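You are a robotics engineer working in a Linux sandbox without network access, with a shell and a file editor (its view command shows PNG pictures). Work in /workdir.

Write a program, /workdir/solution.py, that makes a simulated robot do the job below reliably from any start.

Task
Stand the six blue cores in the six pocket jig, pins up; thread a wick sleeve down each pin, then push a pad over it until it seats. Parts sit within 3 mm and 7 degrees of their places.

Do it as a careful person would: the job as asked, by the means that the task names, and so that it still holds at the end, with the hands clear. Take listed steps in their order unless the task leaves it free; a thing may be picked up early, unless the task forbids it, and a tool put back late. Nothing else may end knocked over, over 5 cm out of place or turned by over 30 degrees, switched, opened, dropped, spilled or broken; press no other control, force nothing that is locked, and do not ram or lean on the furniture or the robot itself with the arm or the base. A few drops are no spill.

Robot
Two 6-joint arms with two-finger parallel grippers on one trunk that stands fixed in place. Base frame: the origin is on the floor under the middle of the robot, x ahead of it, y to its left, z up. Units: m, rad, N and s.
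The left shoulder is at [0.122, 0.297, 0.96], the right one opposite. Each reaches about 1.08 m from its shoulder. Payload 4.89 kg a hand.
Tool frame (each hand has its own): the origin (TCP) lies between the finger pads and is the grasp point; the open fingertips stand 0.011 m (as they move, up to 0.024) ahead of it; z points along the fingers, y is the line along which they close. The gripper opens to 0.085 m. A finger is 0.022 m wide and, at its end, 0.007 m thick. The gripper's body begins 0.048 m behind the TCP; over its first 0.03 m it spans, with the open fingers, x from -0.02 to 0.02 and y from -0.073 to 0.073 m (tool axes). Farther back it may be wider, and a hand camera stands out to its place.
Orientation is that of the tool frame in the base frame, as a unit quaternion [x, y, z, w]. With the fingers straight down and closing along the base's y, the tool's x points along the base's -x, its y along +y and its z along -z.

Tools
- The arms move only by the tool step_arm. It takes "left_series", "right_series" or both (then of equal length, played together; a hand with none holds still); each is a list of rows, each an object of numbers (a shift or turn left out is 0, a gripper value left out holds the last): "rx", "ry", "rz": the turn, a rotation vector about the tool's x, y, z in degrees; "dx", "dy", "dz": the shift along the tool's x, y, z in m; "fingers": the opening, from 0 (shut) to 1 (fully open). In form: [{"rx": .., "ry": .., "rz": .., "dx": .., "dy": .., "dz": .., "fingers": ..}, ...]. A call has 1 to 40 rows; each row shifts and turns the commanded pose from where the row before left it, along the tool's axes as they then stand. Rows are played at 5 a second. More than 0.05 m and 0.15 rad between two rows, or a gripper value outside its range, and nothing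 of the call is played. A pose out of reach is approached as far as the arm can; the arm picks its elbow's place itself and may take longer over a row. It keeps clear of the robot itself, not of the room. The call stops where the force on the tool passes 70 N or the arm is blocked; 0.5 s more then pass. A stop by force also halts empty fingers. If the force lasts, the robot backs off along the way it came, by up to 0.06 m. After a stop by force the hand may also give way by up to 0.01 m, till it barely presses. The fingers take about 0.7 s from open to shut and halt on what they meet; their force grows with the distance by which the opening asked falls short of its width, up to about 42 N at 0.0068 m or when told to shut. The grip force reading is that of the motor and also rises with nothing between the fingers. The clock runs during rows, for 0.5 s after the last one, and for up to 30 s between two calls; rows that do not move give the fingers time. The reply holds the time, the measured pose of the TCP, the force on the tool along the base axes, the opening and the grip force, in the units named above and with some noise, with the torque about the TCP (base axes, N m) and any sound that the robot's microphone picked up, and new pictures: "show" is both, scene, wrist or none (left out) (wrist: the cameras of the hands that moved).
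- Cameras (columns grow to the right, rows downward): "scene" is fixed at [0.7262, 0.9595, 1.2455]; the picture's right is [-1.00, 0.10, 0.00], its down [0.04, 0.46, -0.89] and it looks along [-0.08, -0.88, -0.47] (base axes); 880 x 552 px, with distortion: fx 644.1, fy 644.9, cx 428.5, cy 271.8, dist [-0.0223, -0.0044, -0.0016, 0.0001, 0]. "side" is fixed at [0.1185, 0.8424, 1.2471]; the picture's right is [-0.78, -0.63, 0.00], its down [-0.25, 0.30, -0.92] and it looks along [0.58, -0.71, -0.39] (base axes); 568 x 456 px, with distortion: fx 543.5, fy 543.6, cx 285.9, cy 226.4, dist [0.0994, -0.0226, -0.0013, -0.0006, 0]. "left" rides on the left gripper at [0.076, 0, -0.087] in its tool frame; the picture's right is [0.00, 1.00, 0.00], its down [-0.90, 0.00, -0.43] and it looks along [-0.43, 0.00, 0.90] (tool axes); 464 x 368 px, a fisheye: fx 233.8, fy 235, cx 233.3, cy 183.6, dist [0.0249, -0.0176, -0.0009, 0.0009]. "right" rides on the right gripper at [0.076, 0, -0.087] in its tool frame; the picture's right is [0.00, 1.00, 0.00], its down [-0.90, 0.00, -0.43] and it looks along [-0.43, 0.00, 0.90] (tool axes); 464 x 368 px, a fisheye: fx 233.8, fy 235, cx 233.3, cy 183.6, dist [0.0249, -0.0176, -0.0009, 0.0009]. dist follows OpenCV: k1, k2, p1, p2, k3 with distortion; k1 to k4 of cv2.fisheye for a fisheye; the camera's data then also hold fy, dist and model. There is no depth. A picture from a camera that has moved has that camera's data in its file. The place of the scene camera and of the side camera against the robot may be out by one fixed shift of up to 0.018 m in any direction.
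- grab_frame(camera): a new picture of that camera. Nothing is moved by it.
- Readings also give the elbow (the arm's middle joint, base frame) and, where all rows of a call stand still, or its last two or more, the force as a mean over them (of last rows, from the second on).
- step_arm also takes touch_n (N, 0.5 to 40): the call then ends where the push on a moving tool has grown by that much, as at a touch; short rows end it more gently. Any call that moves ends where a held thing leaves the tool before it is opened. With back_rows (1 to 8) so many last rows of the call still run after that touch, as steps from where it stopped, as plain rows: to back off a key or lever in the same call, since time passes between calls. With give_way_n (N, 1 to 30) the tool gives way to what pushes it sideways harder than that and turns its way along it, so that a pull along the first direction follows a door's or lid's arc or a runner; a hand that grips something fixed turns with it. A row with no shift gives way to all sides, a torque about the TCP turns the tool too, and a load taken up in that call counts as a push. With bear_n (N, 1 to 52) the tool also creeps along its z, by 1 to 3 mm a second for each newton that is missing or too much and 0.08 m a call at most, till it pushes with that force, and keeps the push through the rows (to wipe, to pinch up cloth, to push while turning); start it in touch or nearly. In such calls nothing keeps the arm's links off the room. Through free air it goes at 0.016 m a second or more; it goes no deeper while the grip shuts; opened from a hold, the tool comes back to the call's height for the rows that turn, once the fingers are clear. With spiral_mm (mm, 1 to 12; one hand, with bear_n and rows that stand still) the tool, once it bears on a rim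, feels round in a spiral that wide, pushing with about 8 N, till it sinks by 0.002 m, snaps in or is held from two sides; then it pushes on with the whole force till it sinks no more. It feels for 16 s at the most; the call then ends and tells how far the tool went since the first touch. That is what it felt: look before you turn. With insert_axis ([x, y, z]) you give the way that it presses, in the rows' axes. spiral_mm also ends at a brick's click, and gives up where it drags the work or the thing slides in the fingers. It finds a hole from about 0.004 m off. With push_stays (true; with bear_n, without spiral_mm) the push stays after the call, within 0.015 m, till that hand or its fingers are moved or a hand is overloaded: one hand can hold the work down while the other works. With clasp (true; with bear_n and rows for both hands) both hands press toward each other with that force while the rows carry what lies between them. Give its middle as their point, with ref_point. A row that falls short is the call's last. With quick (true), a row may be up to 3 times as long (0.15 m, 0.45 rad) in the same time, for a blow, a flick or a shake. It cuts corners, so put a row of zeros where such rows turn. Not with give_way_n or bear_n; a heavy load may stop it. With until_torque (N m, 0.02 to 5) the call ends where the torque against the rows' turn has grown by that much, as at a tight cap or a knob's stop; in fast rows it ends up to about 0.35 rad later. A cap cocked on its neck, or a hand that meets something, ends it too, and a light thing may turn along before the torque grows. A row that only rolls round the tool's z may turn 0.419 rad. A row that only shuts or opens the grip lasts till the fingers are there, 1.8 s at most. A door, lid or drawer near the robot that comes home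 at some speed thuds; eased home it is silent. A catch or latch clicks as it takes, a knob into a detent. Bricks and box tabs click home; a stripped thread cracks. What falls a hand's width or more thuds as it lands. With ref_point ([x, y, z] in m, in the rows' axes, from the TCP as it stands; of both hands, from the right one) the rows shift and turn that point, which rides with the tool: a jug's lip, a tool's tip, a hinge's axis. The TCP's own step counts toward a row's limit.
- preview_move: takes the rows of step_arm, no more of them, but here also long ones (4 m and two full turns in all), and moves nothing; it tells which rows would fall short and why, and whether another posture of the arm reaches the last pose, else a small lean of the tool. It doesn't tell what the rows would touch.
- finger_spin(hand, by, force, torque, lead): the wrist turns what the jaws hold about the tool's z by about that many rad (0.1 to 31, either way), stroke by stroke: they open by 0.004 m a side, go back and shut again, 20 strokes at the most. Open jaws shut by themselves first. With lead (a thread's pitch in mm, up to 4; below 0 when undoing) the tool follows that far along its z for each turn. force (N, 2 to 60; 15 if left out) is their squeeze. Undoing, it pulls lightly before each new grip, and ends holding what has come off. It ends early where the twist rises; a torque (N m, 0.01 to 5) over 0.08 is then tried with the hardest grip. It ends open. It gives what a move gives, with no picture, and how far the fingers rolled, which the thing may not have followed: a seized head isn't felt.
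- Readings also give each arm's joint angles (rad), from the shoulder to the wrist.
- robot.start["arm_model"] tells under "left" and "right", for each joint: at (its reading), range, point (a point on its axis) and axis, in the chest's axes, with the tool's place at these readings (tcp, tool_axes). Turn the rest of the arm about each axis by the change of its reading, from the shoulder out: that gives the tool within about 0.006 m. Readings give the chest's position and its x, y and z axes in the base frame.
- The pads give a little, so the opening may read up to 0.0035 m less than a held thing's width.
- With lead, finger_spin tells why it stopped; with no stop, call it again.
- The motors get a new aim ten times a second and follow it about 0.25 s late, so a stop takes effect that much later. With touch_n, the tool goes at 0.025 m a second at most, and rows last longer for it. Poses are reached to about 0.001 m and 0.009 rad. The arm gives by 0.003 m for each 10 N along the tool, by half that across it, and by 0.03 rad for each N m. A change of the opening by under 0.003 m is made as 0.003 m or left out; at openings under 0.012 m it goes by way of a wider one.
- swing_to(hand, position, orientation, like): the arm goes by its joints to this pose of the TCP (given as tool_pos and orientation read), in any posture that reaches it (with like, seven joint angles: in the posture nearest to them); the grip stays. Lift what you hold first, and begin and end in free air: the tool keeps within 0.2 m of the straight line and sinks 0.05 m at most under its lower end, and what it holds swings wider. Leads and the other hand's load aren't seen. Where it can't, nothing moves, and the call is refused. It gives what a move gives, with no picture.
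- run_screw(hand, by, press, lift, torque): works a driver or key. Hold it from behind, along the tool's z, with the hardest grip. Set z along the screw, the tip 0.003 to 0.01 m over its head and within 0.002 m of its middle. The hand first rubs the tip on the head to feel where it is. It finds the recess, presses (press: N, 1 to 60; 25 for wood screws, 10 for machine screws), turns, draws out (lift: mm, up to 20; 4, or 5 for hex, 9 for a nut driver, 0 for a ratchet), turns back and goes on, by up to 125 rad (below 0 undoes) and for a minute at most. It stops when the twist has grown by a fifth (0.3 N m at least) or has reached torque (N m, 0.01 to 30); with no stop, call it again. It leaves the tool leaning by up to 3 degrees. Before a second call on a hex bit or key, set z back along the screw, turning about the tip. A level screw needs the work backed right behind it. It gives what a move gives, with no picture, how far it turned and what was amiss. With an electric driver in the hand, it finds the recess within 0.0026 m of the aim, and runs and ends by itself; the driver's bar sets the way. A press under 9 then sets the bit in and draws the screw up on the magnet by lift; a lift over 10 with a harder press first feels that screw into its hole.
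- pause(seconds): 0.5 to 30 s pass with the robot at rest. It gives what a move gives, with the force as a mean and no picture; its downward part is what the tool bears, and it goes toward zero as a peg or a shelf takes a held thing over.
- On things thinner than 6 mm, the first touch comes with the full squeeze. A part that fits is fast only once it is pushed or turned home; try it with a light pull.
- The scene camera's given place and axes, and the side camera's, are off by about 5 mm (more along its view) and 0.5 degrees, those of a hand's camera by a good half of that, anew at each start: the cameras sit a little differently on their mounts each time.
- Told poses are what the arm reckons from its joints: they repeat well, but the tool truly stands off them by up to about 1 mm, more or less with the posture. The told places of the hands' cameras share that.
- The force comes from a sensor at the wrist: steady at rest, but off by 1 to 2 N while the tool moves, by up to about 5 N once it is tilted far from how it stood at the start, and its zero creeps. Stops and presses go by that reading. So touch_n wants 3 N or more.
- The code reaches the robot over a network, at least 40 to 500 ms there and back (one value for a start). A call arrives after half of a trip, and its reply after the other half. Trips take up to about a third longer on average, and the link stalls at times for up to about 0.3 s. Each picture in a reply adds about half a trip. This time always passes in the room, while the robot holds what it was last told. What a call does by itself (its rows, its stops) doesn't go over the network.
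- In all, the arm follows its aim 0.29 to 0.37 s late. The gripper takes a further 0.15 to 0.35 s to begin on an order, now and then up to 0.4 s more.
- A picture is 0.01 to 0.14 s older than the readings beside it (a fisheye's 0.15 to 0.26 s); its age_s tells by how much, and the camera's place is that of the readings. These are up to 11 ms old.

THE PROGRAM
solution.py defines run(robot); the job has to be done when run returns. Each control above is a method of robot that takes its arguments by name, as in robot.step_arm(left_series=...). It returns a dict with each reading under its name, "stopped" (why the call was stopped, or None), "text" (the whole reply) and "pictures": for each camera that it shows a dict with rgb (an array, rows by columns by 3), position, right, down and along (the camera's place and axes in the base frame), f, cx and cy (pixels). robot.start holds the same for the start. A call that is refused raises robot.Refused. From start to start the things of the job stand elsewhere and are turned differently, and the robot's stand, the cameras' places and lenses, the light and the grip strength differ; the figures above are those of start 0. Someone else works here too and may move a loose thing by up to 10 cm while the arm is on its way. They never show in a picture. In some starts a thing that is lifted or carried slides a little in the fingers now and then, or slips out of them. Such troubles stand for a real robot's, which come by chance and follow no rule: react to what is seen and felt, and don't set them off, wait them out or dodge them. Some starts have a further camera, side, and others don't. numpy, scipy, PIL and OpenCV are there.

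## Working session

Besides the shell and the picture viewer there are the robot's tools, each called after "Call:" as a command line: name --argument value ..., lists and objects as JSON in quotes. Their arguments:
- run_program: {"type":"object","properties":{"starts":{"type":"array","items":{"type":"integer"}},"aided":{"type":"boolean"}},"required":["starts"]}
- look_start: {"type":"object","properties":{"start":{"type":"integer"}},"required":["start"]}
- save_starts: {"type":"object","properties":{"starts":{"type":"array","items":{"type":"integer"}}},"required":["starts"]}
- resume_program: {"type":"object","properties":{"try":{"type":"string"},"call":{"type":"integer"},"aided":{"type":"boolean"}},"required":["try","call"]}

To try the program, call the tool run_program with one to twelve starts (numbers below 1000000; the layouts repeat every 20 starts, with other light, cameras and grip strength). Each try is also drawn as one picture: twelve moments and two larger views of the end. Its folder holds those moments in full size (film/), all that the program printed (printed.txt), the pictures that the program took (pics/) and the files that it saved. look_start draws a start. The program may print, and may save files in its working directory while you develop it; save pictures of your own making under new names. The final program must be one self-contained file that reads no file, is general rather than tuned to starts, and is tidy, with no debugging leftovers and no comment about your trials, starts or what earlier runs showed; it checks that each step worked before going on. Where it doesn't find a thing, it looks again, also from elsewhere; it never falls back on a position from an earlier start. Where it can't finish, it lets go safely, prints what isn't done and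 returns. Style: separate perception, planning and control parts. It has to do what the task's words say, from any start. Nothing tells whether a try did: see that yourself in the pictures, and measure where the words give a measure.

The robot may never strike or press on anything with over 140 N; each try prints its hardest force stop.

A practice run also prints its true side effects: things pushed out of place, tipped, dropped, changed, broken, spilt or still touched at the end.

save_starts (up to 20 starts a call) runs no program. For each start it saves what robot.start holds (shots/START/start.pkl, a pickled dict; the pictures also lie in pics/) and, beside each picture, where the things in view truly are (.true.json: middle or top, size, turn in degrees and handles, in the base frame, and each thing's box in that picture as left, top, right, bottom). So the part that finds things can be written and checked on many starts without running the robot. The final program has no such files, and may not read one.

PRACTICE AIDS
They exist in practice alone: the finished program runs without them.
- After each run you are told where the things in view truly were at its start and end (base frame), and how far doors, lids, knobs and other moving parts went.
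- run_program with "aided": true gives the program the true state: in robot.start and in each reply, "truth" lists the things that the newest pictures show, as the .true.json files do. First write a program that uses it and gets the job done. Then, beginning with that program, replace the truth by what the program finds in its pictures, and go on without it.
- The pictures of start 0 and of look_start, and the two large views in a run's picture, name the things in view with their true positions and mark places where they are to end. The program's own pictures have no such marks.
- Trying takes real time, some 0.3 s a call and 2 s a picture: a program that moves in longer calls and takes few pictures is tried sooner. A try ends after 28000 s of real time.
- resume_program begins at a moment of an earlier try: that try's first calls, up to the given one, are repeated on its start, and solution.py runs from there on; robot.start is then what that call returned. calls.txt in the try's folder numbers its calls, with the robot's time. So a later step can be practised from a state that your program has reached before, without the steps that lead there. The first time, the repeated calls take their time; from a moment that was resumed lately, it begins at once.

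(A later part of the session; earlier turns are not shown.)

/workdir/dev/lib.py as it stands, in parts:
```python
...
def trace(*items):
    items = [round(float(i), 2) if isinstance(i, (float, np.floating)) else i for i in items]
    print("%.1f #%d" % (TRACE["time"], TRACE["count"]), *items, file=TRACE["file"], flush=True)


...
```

```bash
cd /workdir && awk '/transfer pad/{p=1} p' runs/017_start4/trace.txt | grep -v stock | cut -c1-190 | head -75
```

```text
572.4 #179 transfer pad left 0 [135.73 171.38   8.73] tool z [-0.24  0.66 -0.71] x [-0.24  0.66  0.71] 32.0 42.0 [0. 0. 0.]
578.5 #180   confirm 0.7 [-0.01  0.93  0.  ] T:[-0.6 -1.3  0.4] yaw 20/20 tilt 90/90
582.5 #181   down [-0.17 -0.26  0.6 ]
583.8 #182   pad width 30.0 30.4
586.2 #184   held [ 0.58  0.64 -1.94] [-0.66 -0.12 -0.45] 30.4 T:[-0.  -0.9  0.8] yaw 20/20 tilt 90/90
592.3 #185   held [0.42 0.46 1.28] [-0.04 -0.08 -0.07] 30.4 T:[-0.8 -0.3  0.2] yaw 89/90 tilt 0/0
592.3 #185   jig 0.52 [ 0.66  0.15 -0.41]
592.3 #185   pin 0.62 [ 0.89  0.31 -0.41]
595.9 #187   held [ 0.54  0.6  -1.35] [-0.34  0.03 -0.44] 30.4 T:[-0.6 -0.1  0.3] yaw 89/90 tilt 1/0
599.4 #188   insert [ 0.3  -0.47 -0.26] [0.3, -0.9, 0.2] 30.4
603.7 #191   seated pad 0 0.52 [-0.16 -0.17  0.85] T:[-0.3  0.2  1.3] yaw 88/90 tilt 0/0
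606.0 #192   pad top 0.71
606.0 #192   yaw -2.04 T:[-0.3  0.2  1.3] yaw 88/90 tilt 0/0
614.3 #195   press 0.05 [-0.2, -0.6, 16.7] 8.8
615.6 #196 SETBACK the left arm fell short by 11 mm
635.3 #200   inspect pad True 3 0.62 T:[-0.7 -0.1  0.4] yaw 117/117 tilt 90/90 [ 0.62  0.64  1.22 -0.16]
635.3 #200 transfer pad right 5 [-54.64 161.73   8.73] tool z [ 0.63  0.33 -0.71] x [-0.63 -0.33 -0.71] 32.0 42.0 [0. 0. 0.]
641.9 #201   confirm 0.5 [0.74 0.26 0.  ] T:[-1.4 -0.3  0.4] yaw 117/117 tilt 90/90
646.0 #202   down [0.44 0.39 0.9 ]
647.3 #203   pad width 30.0 30.8
649.7 #205   held [ 0.53  0.62 -1.41] [-0.34  0.06 -0.58] 30.8 T:[-1.2 -0.5 -0.2] yaw 117/-63 tilt 90/91
656.4 #206   held [ 0.51  0.53 -0.36] [-0.08 -0.11 -0.12] 30.8 T:[0.3 0.4 2.2] yaw -90/90 tilt 180/0
656.4 #206   jig 0.52 [ 0.04 -0.14  0.08]
656.4 #206   pin 0.77 [ 0.12 -0.15  0.08]
659.8 #208   held [0.54 0.55 0.05] [ 0.12 -0.02 -0.  ] 30.8 T:[0.4 0.  2.2] yaw -90/90 tilt 180/0
663.2 #209   insert [-0.01 -0.25 -0.46] [-0.1, 0.6, 1.5] 30.8
673.6 #212   seated pad 5 0.46 [-0.36 -0.55  0.65] T:[0.3 0.6 1.5] yaw -89/97 tilt 180/0
675.5 #213   pad top 0.61
675.5 #213   yaw 0.69 T:[0.3 0.6 1.5] yaw -89/97 tilt 180/0
694.7 #217   press 0.05 [-0.6, -0.6, 20.9] 8.8
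696.0 #218 SETBACK the left arm fell short by 11 mm
713.2 #222   inspect pad True 3 0.55 T:[-0.4 -0.   0.4] yaw -148/32 tilt 90/90 [ 0.55  0.57  3.86 -0.2 ]
713.2 #222 transfer pad right 3 [-161.75  136.18    8.73] tool z [-0.37  0.6  -0.71] x [-0.37  0.6   0.71] 32.0 42.0 [0. 0. 0.]
719.2 #223   confirm 0.79 [-0.09  0.41  0.  ] T:[-0.2 -0.4  0.4] yaw -148/32 tilt 90/90
723.2 #224   down [-0.15 -0.22  0.6 ]
724.5 #225   pad width 30.0 30.8
726.9 #227   held [ 0.6   0.58 -0.56] [-0.33  0.05 -0.15] 30.8 T:[-0.2  1.1 -1.7] yaw -148/31 tilt 91/90
733.5 #228   held [ 0.59  0.6  -0.74] [-0.31  0.13 -0.15] 30.4 T:[ 4.  -0.8 -0.8] yaw -91/90 tilt 178/0
733.5 #228   jig 0.5 [ 0.25 -0.3  -0.37]
733.5 #228   pin 0.63 [ 0.34 -0.16 -0.37]
737.1 #230   held [ 0.29  0.34 -2.62] [-0.09  0.02 -0.1 ] 30.4 T:[ 3.8  0.2 -0.1] yaw -90/90 tilt 166/0
738.7 #231   squeeze 19.6
742.4 #233   held [0.17 0.19 0.66] [0.23 0.03 0.17] 29.2 T:[ -0.1   0.3 -49.6] yaw -99/90 tilt 180/0
743.7 #234   squeeze 15.2
749.5 #237   seated pad 3 0.54 [ 0.14 -0.21  0.84] T:[-0.4  0.2  1.3] yaw -99/-99 tilt 180/0
751.5 #238   pad top 0.59
751.5 #238   yaw -8.76 T:[-0.4  0.2  1.3] yaw -99/-99 tilt 180/0
759.4 #241   square 0.66 0.0 17.2
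768.5 #245   seated pad 3 0.48 [-0.32  0.25  0.65] T:[0.1 0.8 1.5] yaw -90/-96 tilt 180/0
770.4 #246   pad top 0.62
770.4 #246   yaw -0.19 T:[0.1 0.8 1.5] yaw -90/-96 tilt 180/0
778.9 #249   press -0.05 [-1.1, -1.6, 17.0] 7.6
780.2 #250 SETBACK the right arm fell short by 10 mm
791.8 #253   inspect pad True 3 0.6 T:[-0.9  0.5  0.4] yaw 35/36 tilt 90/90 [ 0.6   0.61  2.48 -0.37]
791.8 #253 transfer pad right 2 [-285.3   101.82    8.73] tool z [-0.41  0.57 -0.71] x [-0.41  0.57  0.71] 32.0 42.0 [0. 0. 0.]
797.8 #254   confirm 0.79 [-0.22  0.22  0.  ] T:[-0.7  0.3  0.4] yaw 35/35 tilt 90/90
801.8 #255   down [-0.1  0.1  0.4]
803.1 #256   pad width 30.0 30.4
805.5 #258   held [ 0.62  0.63 -0.05] [ 0.01 -0.05  0.01] 30.4 T:[0.5 0.2 0.7] yaw 35/35 tilt 90/90
812.9 #259   held [ 0.55  0.61 -1.32] [-0.37  0.03 -0.34] 30.4 T:[-0.3  0.5  0.3] yaw 88/90 tilt 0/0
812.9 #259   jig 0.49 [-0.05 -0.29 -0.26]
812.9 #259   pin 0.62 [-0.04 -0.72 -0.26]
816.5 #261   held [ 0.57  0.6  -0.65] [-0.05  0.06 -0.23] 30.4 T:[ 0.  -0.  -0.5] yaw 88/90 tilt 0/0
820.0 #262   insert [0.51 0.25 0.44] [0.2, 0.3, 0.3] 30.4
826.3 #265   seated pad 2 0.5 [ 0.04 -0.58  0.74] T:[-0.4 -0.4  1.4] yaw 87/88 tilt 0/0
828.3 #266   pad top 0.6
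828.3 #266   yaw -1.77 T:[-0.4 -0.4  1.4] yaw 87/88 tilt 0/0
836.3 #269   press -0.05 [-0.2, -1.3, 18.2] 8.4
837.6 #270 SETBACK the right arm fell short by 11 mm
859.6 #274   inspect pad True 3 0.62 T:[182.3 175.7  53.4] yaw 88/143 tilt 0/90 [ 0.62  0.63  1.69 -0.23]
859.6 #274 transfer pad left None [-295.42  183.1     8.73] tool z [-0. -0. -1.] x [-0.6 -0.8  0. ] 32.0 42.0 [0. 0. 0.]
866.8 #275   confirm 0.54 [ 0.37 -0.15  0.  ] T:[182.  175.9  53.4] yaw 88/143 tilt 0/90
870.8 #276   down [ 0.56 -0.33 -0.35]
874.7 #279   held [0.36 0.34 2.38] [1.   0.16 0.71] 26.8 T:[182.6 176.5  14.4] yaw 88/143 tilt 0/90
877.0 #280   squeeze 19.2
```

```bash
cd /workdir && n=$(grep -m1 " press " runs/017_start4/trace.txt | sed 's/.*#\([0-9]*\).*/\1/'); awk -v n=$n '$1>=n-14 && $1<=n+2' runs/017_start4/moves.txt | cut -c1-220; grep END runs/017*/trace.txt
```

```text
181 582.5 left 16 [] {'touch_n': 6} [622.7 184.4 786.7] [-0.1, -0.5, 0.7] 0.042 0.0  []
182 583.8 left 1 [30.0] {} [622.7 184.3 786.8] [0.0, -0.6, 1.3] 0.0304 1.0  []
183 585.3 left 4 [] {} [622.1 184.6 826.8] [0.2, -0.2, 0.7] 0.0304 0.9  []
184 586.2 left 1 [] {'show': 'wrist'} [622.2 184.6 826.5] [0.1, -0.3, 0.6] 0.0304 1.0  []
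185 592.3 left 25 [] {'show': 'wrist'} [772.5 -59.6 886.6] [0.7, -0.9, 0.6] 0.0304 1.1  []
186 595.0 left 9 [] {'touch_n': 3} [773.4 -58.7 866. ] [0.4, -0.7, 0.0] 0.0304 1.4  []
187 595.9 left 1 [] {'show': 'wrist'} [773.4 -58.7 866.1] [0.5, -0.9, -0.1] 0.0304 1.1  []
188 599.4 left 13 [] {'touch_n': 3} [773.6 -60.2 834.8] [0.3, -0.9, 0.2] 0.0304 0.9  []
189 600.5 left 1 [35.0] {} [773.6 -60.2 834.8] [0.5, -1.3, 0.5] 0.0356 0.0  []
190 602.0 left 4 [] {} [742.2 -59.8 866.4] [0.7, -0.9, -0.5] 0.0356 0.1  []
191 603.7 left 4 [] {'show': 'wrist'} [755.3 -60.  912.4] [0.4, -1.5, -0.1] 0.0356 0.0  []
192 606.0 left 6 [] {'show': 'wrist'} [818.5 -61.2 899.6] [0.8, -0.9, -0.5] 0.0356 0.1  []
193 607.9 left 4 [8.0] {} [790.6 -59.5 884.5] [1.3, -0.8, -0.6] 0.0088 0.0  []
194 610.0 left 7 [] {'touch_n': 5} [790.4 -60.2 865.2] [1.5, -1.0, -0.3] 0.0088 0.0  []
195 614.3 left 18 [] {'touch_n': 22} [790.7 -60.3 859.9] [-0.2, -0.6, 16.7] 0.0088 0.2  []
196 615.6 left 3 [] {} [790.2 -60.2 874.2] [0.9, -1.1, -0.7] 0.0088 0.0  []
197 622.8 left 30 [] {} [ 452.3  620.3 1050.9] [1.5, -1.0, -0.3] 0.0088 0.0  []
runs/017_start1/trace.txt:1858.3 #567 END cpu 130.86 pictures 260
runs/017_start22/trace.txt:1820.1 #551 END cpu 139.56 pictures 267
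runs/017_start4/trace.txt:1796.4 #558 END cpu 152.92 pictures 279
runs/017_start6/trace.txt:2733.6 #791 END cpu 244.18 pictures 428
```

```bash
cd /workdir && grep -h -E "push|pull" runs/01[2345]_start4/trace.txt | cut -c1-200 | head -40; grep -h -A3 "push" runs/014_start4/trace.txt | tail -4 | cut -c1-420; grep -h "reply:" runs/017*/trace.txt | cut -d' ' -f3- | sort | uniq -c | head
```

```text
219.4   push [790.44 179.94 837.  ] [ 0.2 -0.4  0. ] False
220.5   push [790.24 179.84 834.1 ] [ 0.1 -0.1 -0.2] False
221.6   push [790.24 179.84 831.1 ] [-0.1  0.   0.1] False
222.7   push [790.14 179.94 828.  ] [ 0.5 -0.3  0.1] False
223.8   push [790.34 179.94 825.  ] [ 0.1 -0.4  0. ] False
224.9   push [790.34 179.64 822.1 ] [0.  0.2 0.2] False
226.1   push [790.14 179.84 819.  ] [-0.3 -0.2  0.2] False
227.2   push [789.84 179.74 816.1 ] [ 0.2 -0.3  0.2] False
228.3   push [789.74 179.84 813.1 ] [ 0.5 -0.1 -0.8] False
229.4   push [789.84 179.94 811.7 ] [ 0.1 -0.4  2.6] False
230.5   push [790.27 179.86 811.6 ] [-0.4  0.5  7.8] False
231.6   push [791.04 179.56 811.3 ] [-1.5  0.5 13.4] False
232.7   push [791.75 179.36 809.7 ] [-0.8  1.5 15.9] False
233.8   push [791.75 179.53 806.8 ] [-0.7  2.2 15.8] False
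244.9  push [-0.1  -0.6   0.85] [ 0.  -0.4  0. ]
245.8  push [ 0.   -0.6  -0.65] [ 0.4 -0.1  1. ]
246.7  push [ 0.2  -0.5  -0.85] [ 0.  -0.2  3.7]
247.6  push [ 0.8  -0.5  -1.05] [-0.1  0.   7.5]
248.5  push [ 1.3  -0.5  -1.15] [-0.1  0.5 11.4]
249.4  push [ 1.2  -0.2  -1.25] [-0.3  0.5 15. ]
250.3  push [ 1.1  -0.4  -1.45] [-0.2  1.3 18.6]
251.2  push [ 1.5  -0.2  -1.65] [-0.2  2.1 19.2]
252.1  push [ 2.2   0.   -1.25] [-1.5  1.9 24.3]
276.9  push [-0.27  0.   31.93] [-0.5 -0.3 -0.1]
277.8  push [-0.17  0.1  29.73] [-0.2 -0.3  0. ]
278.7  push [-0.17  0.1  27.73] [-0.1 -0.4  0.2]
279.6  push [ 0.13  0.1  26.73] [-0.5 -0.8  3.2]
280.6  push [-0.07  0.2  26.53] [-0.4 -0.2  6.3]
281.4  push [ 0.13  0.2  26.53] [-0.4 -0.2  8.4]
282.3  push [ 0.33  0.3  26.33] [-0.8  0.2 12.3]
283.3  push [ 0.23  0.1  26.23] [-0.7  0.7 16.2]
284.1  push [ 0.33  0.   26.13] [-0.7  0.6 19.3]
285.1  push [ 0.03 -0.6  25.23] [-1.6  0.5 23. ]
286.0  push [ 0.43 -0.3  25.23] [-1.1  0.1 24.5]
286.9  push [ 0.13 -0.2  25.13] [-1.1  0.  27.8]
287.8  push [ 0.53 -0.5  24.93] [-1.   0.6 31.1]
299.8  push [0.1 0.7 0.6] [ 0.3 -0.3  0. ] {'centre': [0.79, 0.179, 0.823], 'yaw': 89.0, 'tilt': 0, 'foot_top_z': [0.808, 0.838]}
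301.0  push [ 0.   0.5 -0.5] [ 0.5 -0.2 -0.4] {'centre': [0.79, 0.179, 0.823], 'yaw': 89.0, 'tilt': 0, 'foot_top_z': [0.808, 0.838]}
302.1  push [ 0.1  0.4 -0.9] [ 1.1 -0.2  2.3] {'centre': [0.79, 0.179, 0.822], 'yaw': 89.0, 'tilt': 0, 'foot_top_z': [0.807, 0.837]}
303.3  push [ 0.3  0.6 -1.7] [0.3 0.2 4.8] {'centre': [0.791, 0.179, 0.821], 'yaw': 89.0, 'tilt': 0, 'foot_top_z': [0.806, 0.836]}
314.9  push [ 1.1  0.7 -2.2] [-3.8  0.3 30.5] {'centre': [0.791, 0.18, 0.821], 'yaw': 89.0, 'tilt': 1, 'foot_top_z': [0.806, 0.836]}
315.9 None
318.1 [790.5 180.  903.2] {'centre': [0.79, 0.18, 0.822], 'yaw': 89.0, 'tilt': 0, 'foot_top_z': [0.807, 0.837]} None {'centre': [0.79, 0.18, 0.806], 'yaw': 90.0, 'tilt': 0, 'foot_top_z': [0.766, 0.846]}
323.8 0.03 33.2 0.1
```

View /workdir/runs/017_start1/film.png

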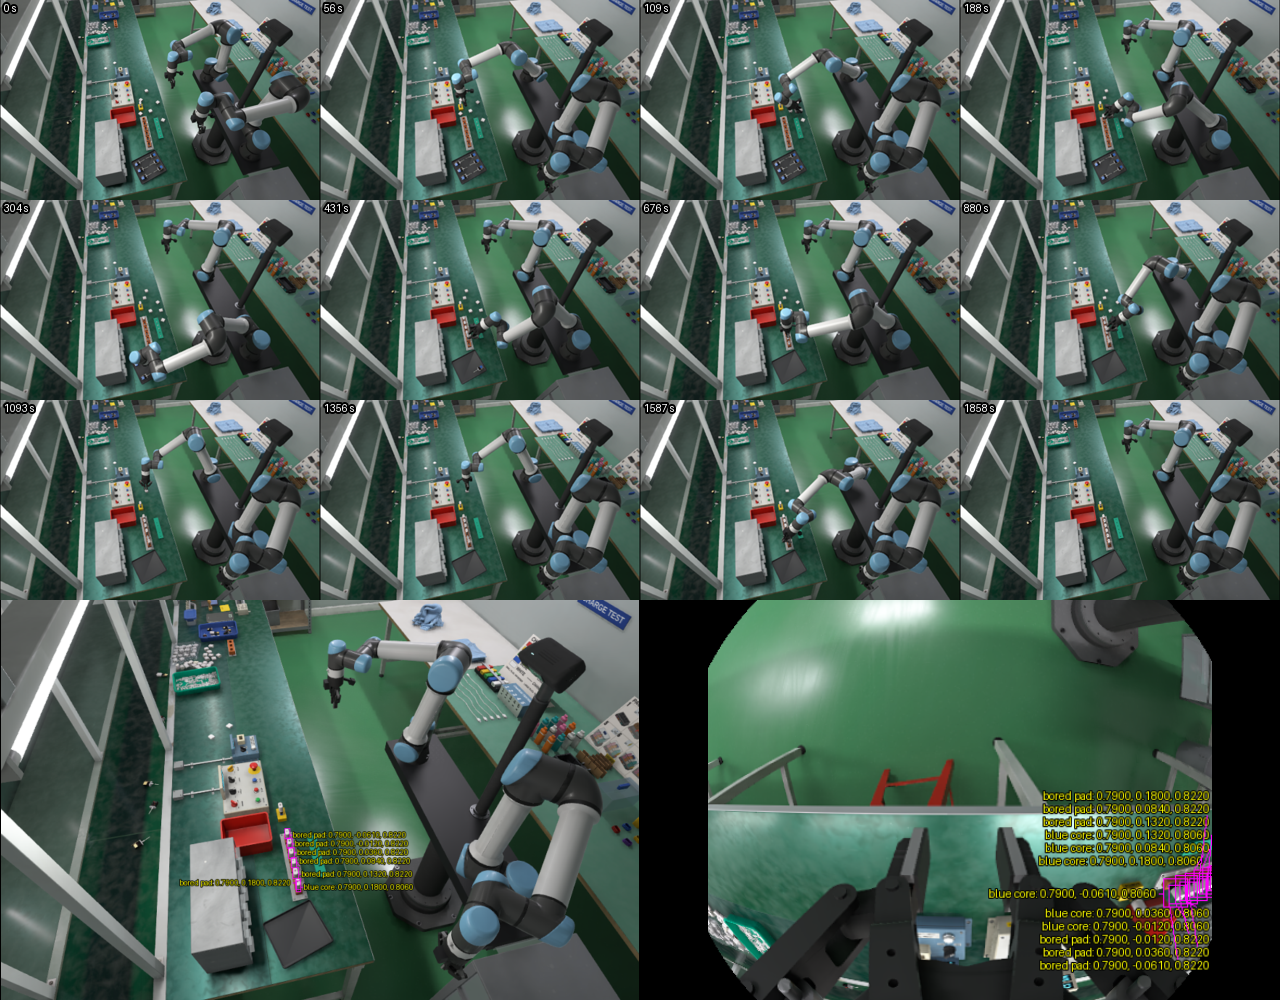

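```bash
cd /workdir && awk '$1>=859 && $1<1100' runs/017_start4/trace.txt | grep -v -E "stock|spot|racked|holder" | cut -c1-190 | head -40; awk '$1>=275 && $1<=290' runs/017_start4/moves.txt | cut -c1-200
```

```text
859.6 #274   inspect pad True 3 0.62 T:[182.3 175.7  53.4] yaw 88/143 tilt 0/90 [ 0.62  0.63  1.69 -0.23]
859.6 #274 transfer pad left None [-295.42  183.1     8.73] tool z [-0. -0. -1.] x [-0.6 -0.8  0. ] 32.0 42.0 [0. 0. 0.]
866.8 #275   confirm 0.54 [ 0.37 -0.15  0.  ] T:[182.  175.9  53.4] yaw 88/143 tilt 0/90
870.8 #276   down [ 0.56 -0.33 -0.35]
874.7 #279   held [0.36 0.34 2.38] [1.   0.16 0.71] 26.8 T:[182.6 176.5  14.4] yaw 88/143 tilt 0/90
877.0 #280   squeeze 19.2
885.8 #282   held [0.08 0.12 6.62] [-0.01 -0.15  6.62] 26.8 T:[168.9 170.2  20.9] yaw 88/-90 tilt 0/90
887.2 #283   squeeze 14.8
887.2 #283 SETBACK a pad has slipped out of the left hand
945.0 #297   inspect pad True 3 0.63 T:[183.6 178.7  53.4] yaw 88/143 tilt 0/90 [ 0.63  0.63  3.   -0.1 ]
945.0 #297 transfer pad left None [-298.36  184.4     8.73] tool z [ 0.  0. -1.] x [-0.6 -0.8  0. ] 32.0 42.0 [0. 0. 0.]
952.1 #298   confirm 0.58 [ 0.13 -0.14  0.  ] T:[183.4 178.9  53.4] yaw 88/143 tilt 0/90
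956.1 #299   down [ 0.03 -0.14  1.05]
960.9 #303   held [0.09 0.19 5.94] [-0.01 -0.05  5.94] 26.8 T:[183.2 178.9  19.5] yaw 88/143 tilt 0/90
963.1 #304   squeeze 19.2
972.0 #306   held [ 0.06  0.08 12.14] [ 0.04  0.02 12.14] 26.8 T:[169.3 170.7  26.1] yaw 88/-90 tilt 0/90
973.5 #307   squeeze 14.8
973.5 #307 SETBACK a pad has slipped out of the left hand
1030.3 #321   inspect pad True 3 0.6 T:[179.5 174.5  53.4] yaw 88/143 tilt 0/90 [0.6  0.61 1.49 0.23]
1030.3 #321 transfer pad left None [-294.18  180.24    8.73] tool z [-0.  0. -1.] x [-0.61 -0.79  0.  ] 32.0 42.0 [0. 0. 0.]
1037.2 #322   confirm 0.55 [-0.13 -0.21  0.  ] T:[179.5 174.8  53.4] yaw 88/142 tilt 0/90
1041.2 #323   down [ 0.29 -0.12  0.55]
1045.1 #326   held [0.16 0.16 0.25] [ 0.04 -0.02  0.07] 26.4 T:[179.8 174.9  13.9] yaw 88/142 tilt 0/90
1047.1 #327   squeeze 18.8
1056.4 #329   held [0.09 0.13 1.91] [ 0.27 -0.21  0.18] 26.0 T:[169.2 170.5  14. ] yaw 88/-90 tilt 0/90
1057.8 #330   squeeze 15.2
1057.8 #330 SETBACK a pad has slipped out of the left hand
275 866.8 left 19 [42.0] {'show': 'wrist'} [ 607.4 -235.5  825.2] [1.6, -1.5, -0.8] 0.042 0.1  []
276 870.8 left 16 [] {'touch_n': 6} [ 608.6 -236.2  784.7] [1.4, -1.0, -0.5] 0.042 0.1  []
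277 872.3 left 1 [26.0] {} [ 608.6 -236.2  784.7] [1.5, -1.3, -0.5] 0.0268 1.3  []
278 873.8 left 4 [] {} [ 608.3 -235.9  824.6] [1.5, -0.8, -1.4] 0.0268 1.6  []
279 874.7 left 1 [] {'show': 'wrist'} [ 608.2 -235.8  824.4] [1.5, -0.9, -1.2] 0.0268 1.8  []
280 877.0 left 1 [15.0] {} [ 608.3 -235.9  824.4] [1.4, -0.6, -1.2] 0.0192 10.3  []
281 878.3 left 1 [26.8] {} [ 608.2 -235.8  824.4] [1.1, -1.1, -1.1] 0.0268 0.0  []
282 885.8 left 33 [] {'show': 'wrist'} [ 619.9 -230.1  824.5] [1.6, -1.1, -0.7] 0.0268 0.1  []
283 887.2 left 1 [15.0] {} [ 619.9 -230.2  824.5] [1.3, -1.1, -0.7] 0.0148 0.0  []
284 895.2 left 35 [] {'show': 'wrist'} [ 619.2 -231.8  869.6] [1.2, -1.4, -0.7] 0.0148 0.1  []
285 898.5 left 12 [] {'show': 'wrist'} [ 618.1 -230.4  869.4] [1.3, -1.5, -0.7] 0.0148 0.0  []
286 901.9 left 12 [] {'show': 'wrist'} [ 619.3 -229.1  869.2] [2.2, -0.9, -1.1] 0.0148 0.0  []
287 907.1 left 21 [] {'show': 'wrist'} [743.8  10.8 925.2] [1.4, -1.2, -1.3] 0.0148 0.0  []
288 909.5 left 7 [] {'show': 'wrist'} [742.  190.1 924.9] [1.6, -1.2, -0.9] 0.0148 0.1  []
289 911.9 left 7 [] {'show': 'wrist'} [742.7 370.9 924.9] [1.7, -1.3, -1.0] 0.0148 0.0  []
290 915.5 left 12 [] {} [ 450.5  620.7 1048.6] [1.7, -0.8, -0.7] 0.0148 0.0  []
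```

```bash
cd /workdir && for s in 1 22 6; do echo == $s; grep -B7 "slipped out" runs/017_start$s/trace.txt | grep -v -E "stock|spot|racked|holder|down|--" | cut -c1-170 | head -32; done
```

```text
== 1
1140.0 #346 transfer pad right None [-450.13   89.91    8.73] tool z [ 0. -0. -1.] x [-0.01 -1.    0.  ] 30.0 40.0 [0. 0. 0.]
1147.1 #347   confirm 0.71 [-0.18 -0.18  0.  ] T:[-0.2  0.8 -0.3] yaw -90/89 tilt 90/90
1155.7 #351   held [0.37 0.38 0.41] [0.08 0.   0.18] 26.3 T:[-0.4 -1.1 -0. ] yaw -90/90 tilt 90/90
1158.0 #352   squeeze 19.3
1165.8 #354   held [0.05 0.09 3.86] [-0.   -0.01  3.86] 26.0 T:[ -0.4  -0.9 -36. ] yaw -88/-90 tilt 90/90
1167.4 #355   squeeze 14.8
1167.4 #355 SETBACK a pad has slipped out of the right hand
1275.8 #386   held [ 0.4   0.42 -0.74] [0.81 0.02 0.48] 26.0 T:[ 0.   1.8 -0.8] yaw 90/90 tilt 90/90
1282.2 #387   held [ 0.35  0.39 -0.54] [ 0.31  0.   -0.16] 24.9 T:[-0.6 -1.1 -3. ] yaw -90/-90 tilt 90/90
1284.2 #388   squeeze 19.3
1289.6 #390   laid 16.58
1296.5 #391   held [ 0.06  0.13 14.23] [ 0.01  0.2  14.23] 24.9 T:[  0.8  -0.5 -24.8] yaw -89/89 tilt 90/90
1298.3 #392   squeeze 14.8
1298.3 #392 SETBACK a pad has slipped out of the right hand
1388.5 #418 transfer pad right None [-449.77   89.69    8.73] tool z [-0.17  0.   -0.98] x [-0.98  0.    0.17] 32.0 42.0 [0. 0. 0.]
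1393.5 #419   confirm 0.6 [ 0.17 -0.41  0.  ] T:[-0.8  0.5 -0.3] yaw 90/90 tilt 90/90
1402.0 #423   held [ 0.21  0.24 -3.09] [-0.74 -0.19 -0.5 ] 26.3 T:[-1.3  0.   1.7] yaw 90/90 tilt 90/91
1404.3 #424   squeeze 19.3
1412.7 #426   held [ 0.04  0.18 15.26] [ 0.19  0.16 15.26] 26.9 T:[ -6.4  -5.6 -25.3] yaw 83/-90 tilt 90/91
1414.3 #427   squeeze 14.8
1414.3 #427 SETBACK a pad has slipped out of the right hand
1468.3 #441 transfer pad right None [-456.16   92.88    8.73] tool z [ 0. -0. -1.] x [-0.13 -0.99  0.  ] 30.0 40.0 [0. 0. 0.]
1475.7 #442   confirm 0.73 [ 0.23 -0.09  0.  ] T:[-0.7  0.6 -0.3] yaw 83/83 tilt 90/90
1484.2 #446   held [ 0.34  0.35 -0.64] [0.67 0.04 0.19] 24.9 T:[ 0.2  1.5 -0.2] yaw 82/83 tilt 90/90
1485.7 #447   squeeze 19.3
1493.8 #449   held [ 0.08  0.09 13.39] [-0.04  0.3  13.39] 24.9 T:[ -1.9  -3.2 -26.6] yaw 86/-90 tilt 90/90
1495.2 #450   squeeze 14.8
1495.2 #450 SETBACK a pad has slipped out of the right hand
== 22
87.6 #21   inspect pad True 3 0.62 T:[ 0.2 -0.5  0. ] yaw 136/136 tilt 90/90 [0.62 0.65 3.62 0.11]
87.6 #21 transfer pad left None [  12.29 -124.4     8.73] tool z [-0. -0. -1.] x [-0.7  -0.72  0.  ] 32.0 42.0 [0. 0. 0.]
94.2 #22   confirm 0.56 [-0.06 -0.37  0.  ] T:[-185.8  119.9    0. ] yaw -48/136 tilt 90/90
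103.4 #26   held [ 0.06  0.22 15.56] [ 0.23 -0.25 15.56] 26.1 T:[-185.3  120.1  -24. ] yaw -48/136 tilt 90/91
105.1 #27   squeeze 14.8
105.1 #27 SETBACK a pad has slipped out of the left hand
1093.9 #329 transfer pad left None [-287.8   168.51    8.73] tool z [-0. -0. -1.] x [-0.78  0.62  0.  ] 32.0 42.0 [0. 0. 0.]
1099.1 #330   confirm 0.64 [-0.06  0.26  0.  ] T:[-0.5 -0.9  0. ] yaw 51/52 tilt 90/90
1108.0 #334   held [ 0.21  0.21 -0.71] [-0.32  0.1  -0.24] 26.1 T:[ 1.  -0.9  3. ] yaw 51/52 tilt 91/90
1110.3 #335   squeeze 18.0
1117.0 #337   held [ 0.06  0.2  -4.74] [-0.27  0.02 -0.16] 26.4 T:[  0.6   8.7 -40.1] yaw 51/-90 tilt 90/90
1118.7 #338   squeeze 15.1
1118.7 #338 SETBACK a pad has slipped out of the left hand
1354.0 #400 transfer pad left None [-290.02  168.59    8.73] tool z [ 0. -0. -1.] x [-1.  0.  0.] 32.0 42.0 [0. 0. 0.]
1359.2 #401   confirm 0.54 [-0.34 -0.07  0.  ] T:[-0.2 -0.6  0. ] yaw 90/91 tilt 90/90
1367.2 #405   held [0.37 0.37 4.16] [0.08 0.04 4.16] 26.4 T:[-3.   0.1  3.9] yaw 91/91 tilt 90/90
1369.1 #406   squeeze 18.3
1373.3 #409   held [ 0.05  0.15 -5.27] [0.08 0.   0.06] 26.7 T:[ -2.9  -0.  -35.8] yaw 91/91 tilt 90/90
1374.8 #410   squeeze 14.8
1374.8 #410 SETBACK a pad has slipped out of the left hand
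== 6
1085.9 #322 transfer pad right None [-169.79  123.7     8.73] tool z [ 0. -0. -1.] x [-0.88 -0.47  0.  ] 32.0 42.0 [0. 0. 0.]
1099.1 #324   confirm 0.33 [ 0.25 -0.7   0.  ] T:[0.3 0.8 0.2] yaw 118/118 tilt 90/90
1107.6 #328   held [ 0.19  0.27 -3.61] [-0.84 -0.11 -0.53] 26.4 T:[0.4 0.7 1.6] yaw 119/118 tilt 90/90
1110.0 #329   squeeze 17.7
1117.0 #331   held [ 0.09  0.29 -5.75] [ 0.01 -0.03  0.02] 27.3 T:[  1.8  -5.  -40.2] yaw 122/-90 tilt 90/90
1118.5 #332   squeeze 15.1
1118.5 #332 SETBACK a pad has slipped out of the right hand
1200.3 #352 transfer pad right None [-175.07  128.96    8.73] tool z [ 0.  0. -1.] x [-0.85 -0.52  0.  ] 32.0 42.0 [0. 0. 0.]
1207.4 #353   confirm 0.34 [-0.2  -0.07  0.  ] T:[1.  0.5 0.2] yaw 122/122 tilt 90/90
1215.5 #357   held [ 0.1   0.23 -4.31] [0.53 0.08 0.35] 24.1 T:[5.5 2.9 0.6] yaw 121/121 tilt 90/90
1217.0 #358   squeeze 18.0
1224.4 #360   held [ 0.1   0.25 -4.12] [-0.02  0.06 -0.  ] 24.4 T:[  5.8  17.6 -39.8] yaw 122/-90 tilt 90/90
1226.0 #361   squeeze 14.5
1226.0 #361 SETBACK a pad has slipped out of the right hand
1349.5 #393 transfer pad right None [-170.09  130.04    9.77] tool z [ 0.03  0.01 -1.  ] x [-1.   -0.   -0.03] 32.0 42.0 [0. 0. 0.]
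1354.7 #394   confirm 0.43 [-0.16  0.03  0.  ] T:[ 1.1  0.4 -0.8] yaw -90/90 tilt 90/88
1363.2 #398   held [ 0.14  0.16 -2.72] [-0.42  0.07 -0.33] 24.1 T:[ 3.2 -0.2  1.8] yaw -89/90 tilt 90/89
1364.6 #399   squeeze 18.0
1372.2 #401   held [ 0.19  0.19 -0.06] [-0.06 -0.02 -0.03] 24.4 T:[  4.2   5.2 -39.6] yaw -91/-90 tilt 90/90
1373.8 #402   squeeze 15.1
1373.8 #402 SETBACK a pad has slipped out of the right hand
1497.5 #435 transfer pad right None [-169.3   130.33    9.69] tool z [ 0.02  0.01 -1.  ] x [-1.   -0.01 -0.02] 32.0 42.0 [0. 0. 0.]
1502.7 #436   confirm 0.43 [-0.25 -0.    0.  ] T:[ 1.5  0.6 -0.7] yaw 90/91 tilt 90/89
1510.9 #440   held [0.37 0.37 0.12] [-0.23  0.04  0.25] 26.4 T:[ 0.3  0.4 -0.1] yaw 91/90 tilt 90/89
1513.3 #441   squeeze 18.0
1520.9 #443   held [ 0.18  0.3  -3.08] [-0.76 -0.04 -0.56] 27.3 T:[  2.3   1.1 -40.5] yaw 91/-90 tilt 90/91
1522.4 #444   squeeze 15.1
1522.4 #444 SETBACK a pad has slipped out of the right hand
1643.9 #476 transfer pad right None [-169.6   130.11    9.64] tool z [ 0.02 -0.   -1.  ] x [-1.    0.01 -0.02] 32.0 42.0 [0. 0. 0.]
1649.1 #477   confirm 0.42 [0.14 0.22 0.  ] T:[ 0.8 -0.3 -0.7] yaw -90/89 tilt 90/89
1659.4 #482   held [ 0.17  0.18 -1.9 ] [-0.66 -0.01 -0.49] 25.2 T:[13.3 -0.3 -0.6] yaw -91/89 tilt 90/89
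1661.0 #483   squeeze 17.7
```

```bash
cd /workdir && cat > dev/stat_held.py <<'EOF'
import sys,re,glob
for f in sorted(glob.glob('/workdir/runs/%s_start*/trace.txt'%sys.argv[1])):
    L=open(f).read().split('\n');kind=None
    mv={int(l.split()[0]):l for l in open(f.replace('trace','moves'))}
    print(f)
    for i,l in enumerate(L):
        if ' transfer ' in l: kind=l.split()[3];hd=' '.join(l.split()[3:6]);xz=float(re.search(r'x \[(.*?)\]',l).group(1).split()[2]);first=True
        if kind==sys.argv[2] and ' held ' in l and 'None' not in hd:
            n=int(l.split()[1][1:]);print('  ',hd,'low ' if xz>0 else 'high','E' if ' jig ' in L[i+1] else ' ',l[l.index('#'):][:130],'F',mv[n].split('] ')[-1].split()[1] if 0 else re.findall(r'\] [\d.]+ ([-\d.]+)',mv[n]))
EOF
python3 dev/stat_held.py 017 pad
```

```text
/workdir/runs/017_start1/trace.txt
   pad right 5 low    #228   held [0.58 0.55 1.42] [ 0.55 -0.1   0.18] 30.8 T:[  -5.3 -106.8  -40.7] yaw -90/51 tilt 90/90 F ['1.4']
   pad right 5 low  E #229   held [ 0.55  0.56 -0.63] [-0.15  0.07 -0.22] 30.8 T:[ -75.2 -324.  -104.3] yaw 16/90 tilt 90/0 F ['2.1']
   pad right 5 low    #231   held [ 0.56  0.57 -0.25] [ 0.02  0.04 -0.09] 30.8 T:[ -77.  -323.6  -86.7] yaw 16/90 tilt 90/1 F ['2.6']
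   pad right 3 low    #259   held [0.56 0.54 1.56] [ 0.58 -0.15  0.15] 30.5 T:[-0.1  0.1 -0.3] yaw -90/89 tilt 90/90 F ['1.1']
   pad right 3 low  E #260   held [0.56 0.37 1.18] [-0.22  0.07 -0.38] 30.5 T:[-0.2  0.2 -0.5] yaw -91/90 tilt 180/0 F ['0.9']
   pad right 3 low    #262   held [0.51 0.39 1.8 ] [ 0.01  0.06 -0.16] 30.5 T:[-0.4 -0.1 -0.9] yaw -91/90 tilt 180/0 F ['0.9']
   pad right 1 low    #279   held [ 0.66  0.67 -0.01] [ 0.06 -0.1  -0.02] 30.8 T:[-0.2  0.1 -0.1] yaw 16/-164 tilt 90/90 F ['1.7']
   pad right 1 low  E #280   held [0.48 0.44 2.25] [ 0.12  0.09 -0.13] 30.8 T:[ 0.2  0.7 -0.1] yaw -90/90 tilt 179/0 F ['1.5']
   pad right 1 low    #282   held [0.51 0.39 2.31] [ 0.1  -0.04 -0.16] 30.8 T:[ 0.6  0.6 -0.7] yaw -90/90 tilt 179/0 F ['1.3']
   pad right 0 low    #299   held [0.64 0.61 0.87] [ 0.56 -0.09  0.11] 30.8 T:[-0.7  0.7 -0.6] yaw -150/30 tilt 91/90 F ['1.0']
   pad right 0 low  E #300   held [ 0.59  0.62 -0.63] [ 0.01 -0.08 -0.28] 30.8 T:[ 1.2  0.  -1. ] yaw -90/90 tilt 179/0 F ['1.7']
   pad right 0 low    #302   held [ 0.55  0.57 -0.4 ] [ 0.16  0.11 -0.19] 30.8 T:[ 1.1  0.5 -1.4] yaw -90/90 tilt 179/0 F ['1.6']
   pad right 2 high   #319   held [ 0.59  0.6  -1.17] [-0.44 -0.15 -0.52] 30.8 T:[-1.4  0.6 -0.6] yaw -90/-91 tilt 90/90 F ['0.7']
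   pad right 2 high E #320   held [0.56 0.58 0.06] [ 0.32  0.04 -0.03] 30.8 T:[0.2 0.5 0.6] yaw 91/90 tilt 0/0 F ['0.6']
   pad right 2 high   #322   held [ 0.57  0.59 -0.23] [ 0.16 -0.01 -0.15] 30.8 T:[-0.4 -0.4  0.3] yaw 91/90 tilt 0/0 F ['0.9']
   pad right 4 high   #509   held [ 0.54  0.53 -1.25] [-0.59 -0.19 -0.41] 30.8 T:[-1.   0.1 -0.5] yaw 85/-94 tilt 90/90 F ['2.1']
   pad right 4 high E #510   held [0.57 0.56 0.16] [ 0.2  -0.   -0.08] 30.8 T:[ 0.5 -0.4  1. ] yaw -90/90 tilt 180/0 F ['1.7']
   pad right 4 high   #512   held [ 0.58  0.58 -0.11] [ 0.09  0.02 -0.16] 30.8 T:[-0.1  0.   0.6] yaw -89/90 tilt 180/0 F ['2.7']
/workdir/runs/017_start22/trace.txt
   pad left 0 low    #221   held [ 0.53  0.62 -2.99] [-1.01  0.17 -0.39] 30.4 T:[-0.7 -0.1  1.6] yaw -48/-48 tilt 90/91 F ['1.2']
   pad left 0 low  E #222   held [0.61 0.63 0.32] [-0.08 -0.12  0.21] 30.4 T:[-1.5  0.2  0.7] yaw 89/90 tilt 1/0 F ['1.4']
   pad left 0 low    #224   held [ 0.55  0.55 -1.84] [-0.15 -0.03  0.19] 30.4 T:[-1.3 -0.3  0.5] yaw 89/90 tilt 2/0 F ['0.6']
   pad left 2 low    #238   held [ 0.36  0.5  -2.55] [-0.64 -0.05 -0.47] 28.4 T:[0.4 0.9 2.6] yaw 166/167 tilt 90/90 F ['1.0']
   pad left 2 low    #241   held [ 0.06  0.15 14.31] [ 0.    0.04 14.31] 28.7 T:[-10.3 -96.3 -40.4] yaw 89/90 tilt 0/0 F ['0.1']
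   pad left 2 low    #266   held [ 0.49  0.6  -1.91] [-0.63 -0.13 -0.56] 29.9 T:[0.5 0.2 2.3] yaw 166/167 tilt 91/90 F ['0.7']
   pad left 2 low  E #267   held [0.45 0.48 0.83] [0.13 0.07 0.45] 29.9 T:[-0.1 -0.1  0.4] yaw 75/91 tilt 1/0 F ['1.8']
   pad left 2 low    #269   held [ 0.53  0.51 -1.84] [-0.01  0.05  0.14] 30.4 T:[-0.8 -0.1  0.3] yaw 74/90 tilt 1/0 F ['2.2']
   pad left 5 low    #294   held [ 0.54  0.55 -1.26] [-0.32 -0.1  -0.22] 30.4 T:[ 0.3 -0.2  0.4] yaw 52/52 tilt 90/90 F ['0.9']
   pad left 5 low  E #295   held [ 0.63  0.66 -1.11] [-0.29 -0.02 -0.36] 30.4 T:[ 0.1 -0.1  0. ] yaw 89/90 tilt 1/0 F ['1.3']
   pad left 5 low    #297   held [ 0.58  0.6  -0.36] [ 0.09 -0.06 -0.15] 30.4 T:[ 0.5 -0.5 -0.3] yaw 89/90 tilt 1/0 F ['0.8']
   pad left 3 low    #314   held [ 0.7   0.66 -1.92] [-0.91 -0.14 -0.56] 30.7 T:[-0.8 -0.  -1.6] yaw -90/90 tilt 91/90 F ['1.6']
   pad left 3 low  E #315   held [0.63 0.63 0.06] [0.04 0.04 0.07] 31.3 T:[ 3.5  0.1 -1.2] yaw -90/90 tilt 178/0 F ['2.3']
   pad left 3 low    #317   held [0.43 0.34 3.7 ] [0.23 0.17 0.37] 30.7 T:[ 3.3  0.1 -1.4] yaw -90/90 tilt 176/0 F ['0.6']
   pad right 4 low    #466   held [ 0.62  0.62 -0.24] [-0.02 -0.13 -0.11] 30.4 T:[-1.3  0.1 -1.7] yaw -90/90 tilt 91/90 F ['2.0']
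   pad right 4 low  E #467   held [0.24 0.47 4.45] [0.16 0.15 4.45] 30.4 T:[ 2.1  0.5 -1.4] yaw -89/90 tilt 176/0 F ['0.8']
   pad right 4 low    #469   held [0.1  0.37 9.63] [0.64 0.03 9.63] 29.9 T:[-4.5  0.3  1.2] yaw -89/90 tilt 180/1 F ['0.9']
   pad right 1 low    #496   held [ 0.67  0.68 -0.08] [-0.02 -0.07 -0.02] 29.9 T:[0.6 0.2 0.8] yaw -167/12 tilt 90/90 F ['1.8']
   pad right 1 low  E #497   held [ 0.39  0.53 -1.46] [-0.24 -0.02 -0.21] 29.9 T:[-0.1  0.6 -0.5] yaw -91/90 tilt 179/1 F ['1.2']
   pad right 1 low    #499   held [0.34 0.39 1.39] [-0.14  0.08 -0.3 ] 30.4 T:[-0.8  0.3 -0.9] yaw -91/90 tilt 180/0 F ['1.5']
/workdir/runs/017_start4/trace.txt
   pad left 0 low    #184   held [ 0.58  0.64 -1.94] [-0.66 -0.12 -0.45] 30.4 T:[-0.  -0.9  0.8] yaw 20/20 tilt 90/90 F ['1.0']
   pad left 0 low  E #185   held [0.42 0.46 1.28] [-0.04 -0.08 -0.07] 30.4 T:[-0.8 -0.3  0.2] yaw 89/90 tilt 0/0 F ['1.1']
   pad left 0 low    #187   held [ 0.54  0.6  -1.35] [-0.34  0.03 -0.44] 30.4 T:[-0.6 -0.1  0.3] yaw 89/90 tilt 1/0 F ['1.1']
   pad right 5 high   #205   held [ 0.53  0.62 -1.41] [-0.34  0.06 -0.58] 30.8 T:[-1.2 -0.5 -0.2] yaw 117/-63 tilt 90/91 F ['1.6']
   pad right 5 high E #206   held [ 0.51  0.53 -0.36] [-0.08 -0.11 -0.12] 30.8 T:[0.3 0.4 2.2] yaw -90/90 tilt 180/0 F ['2.3']
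   pad right 5 high   #208   held [0.54 0.55 0.05] [ 0.12 -0.02 -0.  ] 30.8 T:[0.4 0.  2.2] yaw -90/90 tilt 180/0 F ['2.3']
   pad right 3 low    #227   held [ 0.6   0.58 -0.56] [-0.33  0.05 -0.15] 30.8 T:[-0.2  1.1 -1.7] yaw -148/31 tilt 91/90 F ['1.6']
   pad right 3 low  E #228   held [ 0.59  0.6  -0.74] [-0.31  0.13 -0.15] 30.4 T:[ 4.  -0.8 -0.8] yaw -91/90 tilt 178/0 F ['1.4']
   pad right 3 low    #230   held [ 0.29  0.34 -2.62] [-0.09  0.02 -0.1 ] 30.4 T:[ 3.8  0.2 -0.1] yaw -90/90 tilt 166/0 F ['1.2']
   pad right 3 low    #233   held [0.17 0.19 0.66] [0.23 0.03 0.17] 29.2 T:[ -0.1   0.3 -49.6] yaw -99/90 tilt 180/0 F ['0.1']
   pad right 2 low    #258   held [ 0.62  0.63 -0.05] [ 0.01 -0.05  0.01] 30.4 T:[0.5 0.2 0.7] yaw 35/35 tilt 90/90 F ['1.4']
   pad right 2 low  E #259   held [ 0.55  0.61 -1.32] [-0.37  0.03 -0.34] 30.4 T:[-0.3  0.5  0.3] yaw 88/90 tilt 0/0 F ['1.1']
   pad right 2 low    #261   held [ 0.57  0.6  -0.65] [-0.05  0.06 -0.23] 30.4 T:[ 0.  -0.  -0.5] yaw 88/90 tilt 0/0 F ['1.1']
/workdir/runs/017_start6/trace.txt
   pad left 0 low    #264   held [0.47 0.54 1.89] [ 0.58 -0.01  0.54] 30.4 T:[ 0.4 -0.2  0.7] yaw -93/-93 tilt 90/91 F ['1.1']
   pad left 0 low  E #265   held [0.46 0.49 0.93] [ 0.13 -0.1   0.37] 30.4 T:[-0.3 -0.1  1.6] yaw 75/90 tilt 1/0 F ['0.8']
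   pad left 0 low    #267   held [0.44 0.46 0.45] [ 0.16 -0.01  0.22] 30.4 T:[0.1 0.1 1.2] yaw 75/90 tilt 1/0 F ['0.6']
   pad left 5 low    #291   held [0.46 0.54 1.54] [ 0.36 -0.09  0.36] 28.7 T:[ 0.9 -0.1  1. ] yaw -136/-136 tilt 90/90 F ['1.9']
   pad left 5 low  E #292   held [ 0.56  0.61 -1.2 ] [-0.35  0.13 -0.37] 28.7 T:[ 0.5  0.7 -0. ] yaw 92/90 tilt 1/0 F ['1.5']
   pad left 5 low    #294   held [0.55 0.35 1.88] [ 0.01  0.05 -0.12] 28.4 T:[-0.3  0.5  0.1] yaw 92/90 tilt 1/0 F ['1.2']
   pad right 3 low    #309   held [0.61 0.61 0.83] [ 0.33 -0.01  0.22] 30.7 T:[0.8 0.8 0.5] yaw 158/158 tilt 90/90 F ['1.3']
   pad right 3 low  E #310   held [0.53 0.41 0.78] [-0.37  0.08 -0.42] 30.7 T:[-0.5  0.5 -0. ] yaw 92/90 tilt 0/0 F ['1.3']
   pad right 3 low    #312   held [0.52 0.44 1.53] [ 0.12  0.01 -0.21] 30.7 T:[-0.3  0.7 -0. ] yaw 92/90 tilt 0/0 F ['1.3']
   pad right 1 low    #558   held [0.59 0.62 1.16] [ 0.36 -0.17  0.37] 30.4 T:[-0.6 -0.4  0.5] yaw -90/-90 tilt 90/90 F ['1.1']
   pad right 1 low  E #559   held [ 0.52  0.57 -1.24] [-0.31  0.   -0.42] 30.4 T:[-0.   0.8 -0.2] yaw 92/90 tilt 0/0 F ['0.9']
   pad right 1 low    #561   held [0.53 0.41 2.02] [ 0.09  0.09 -0.18] 30.4 T:[-0.4  0.2 -0.7] yaw 92/90 tilt 0/0 F ['0.8']
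```

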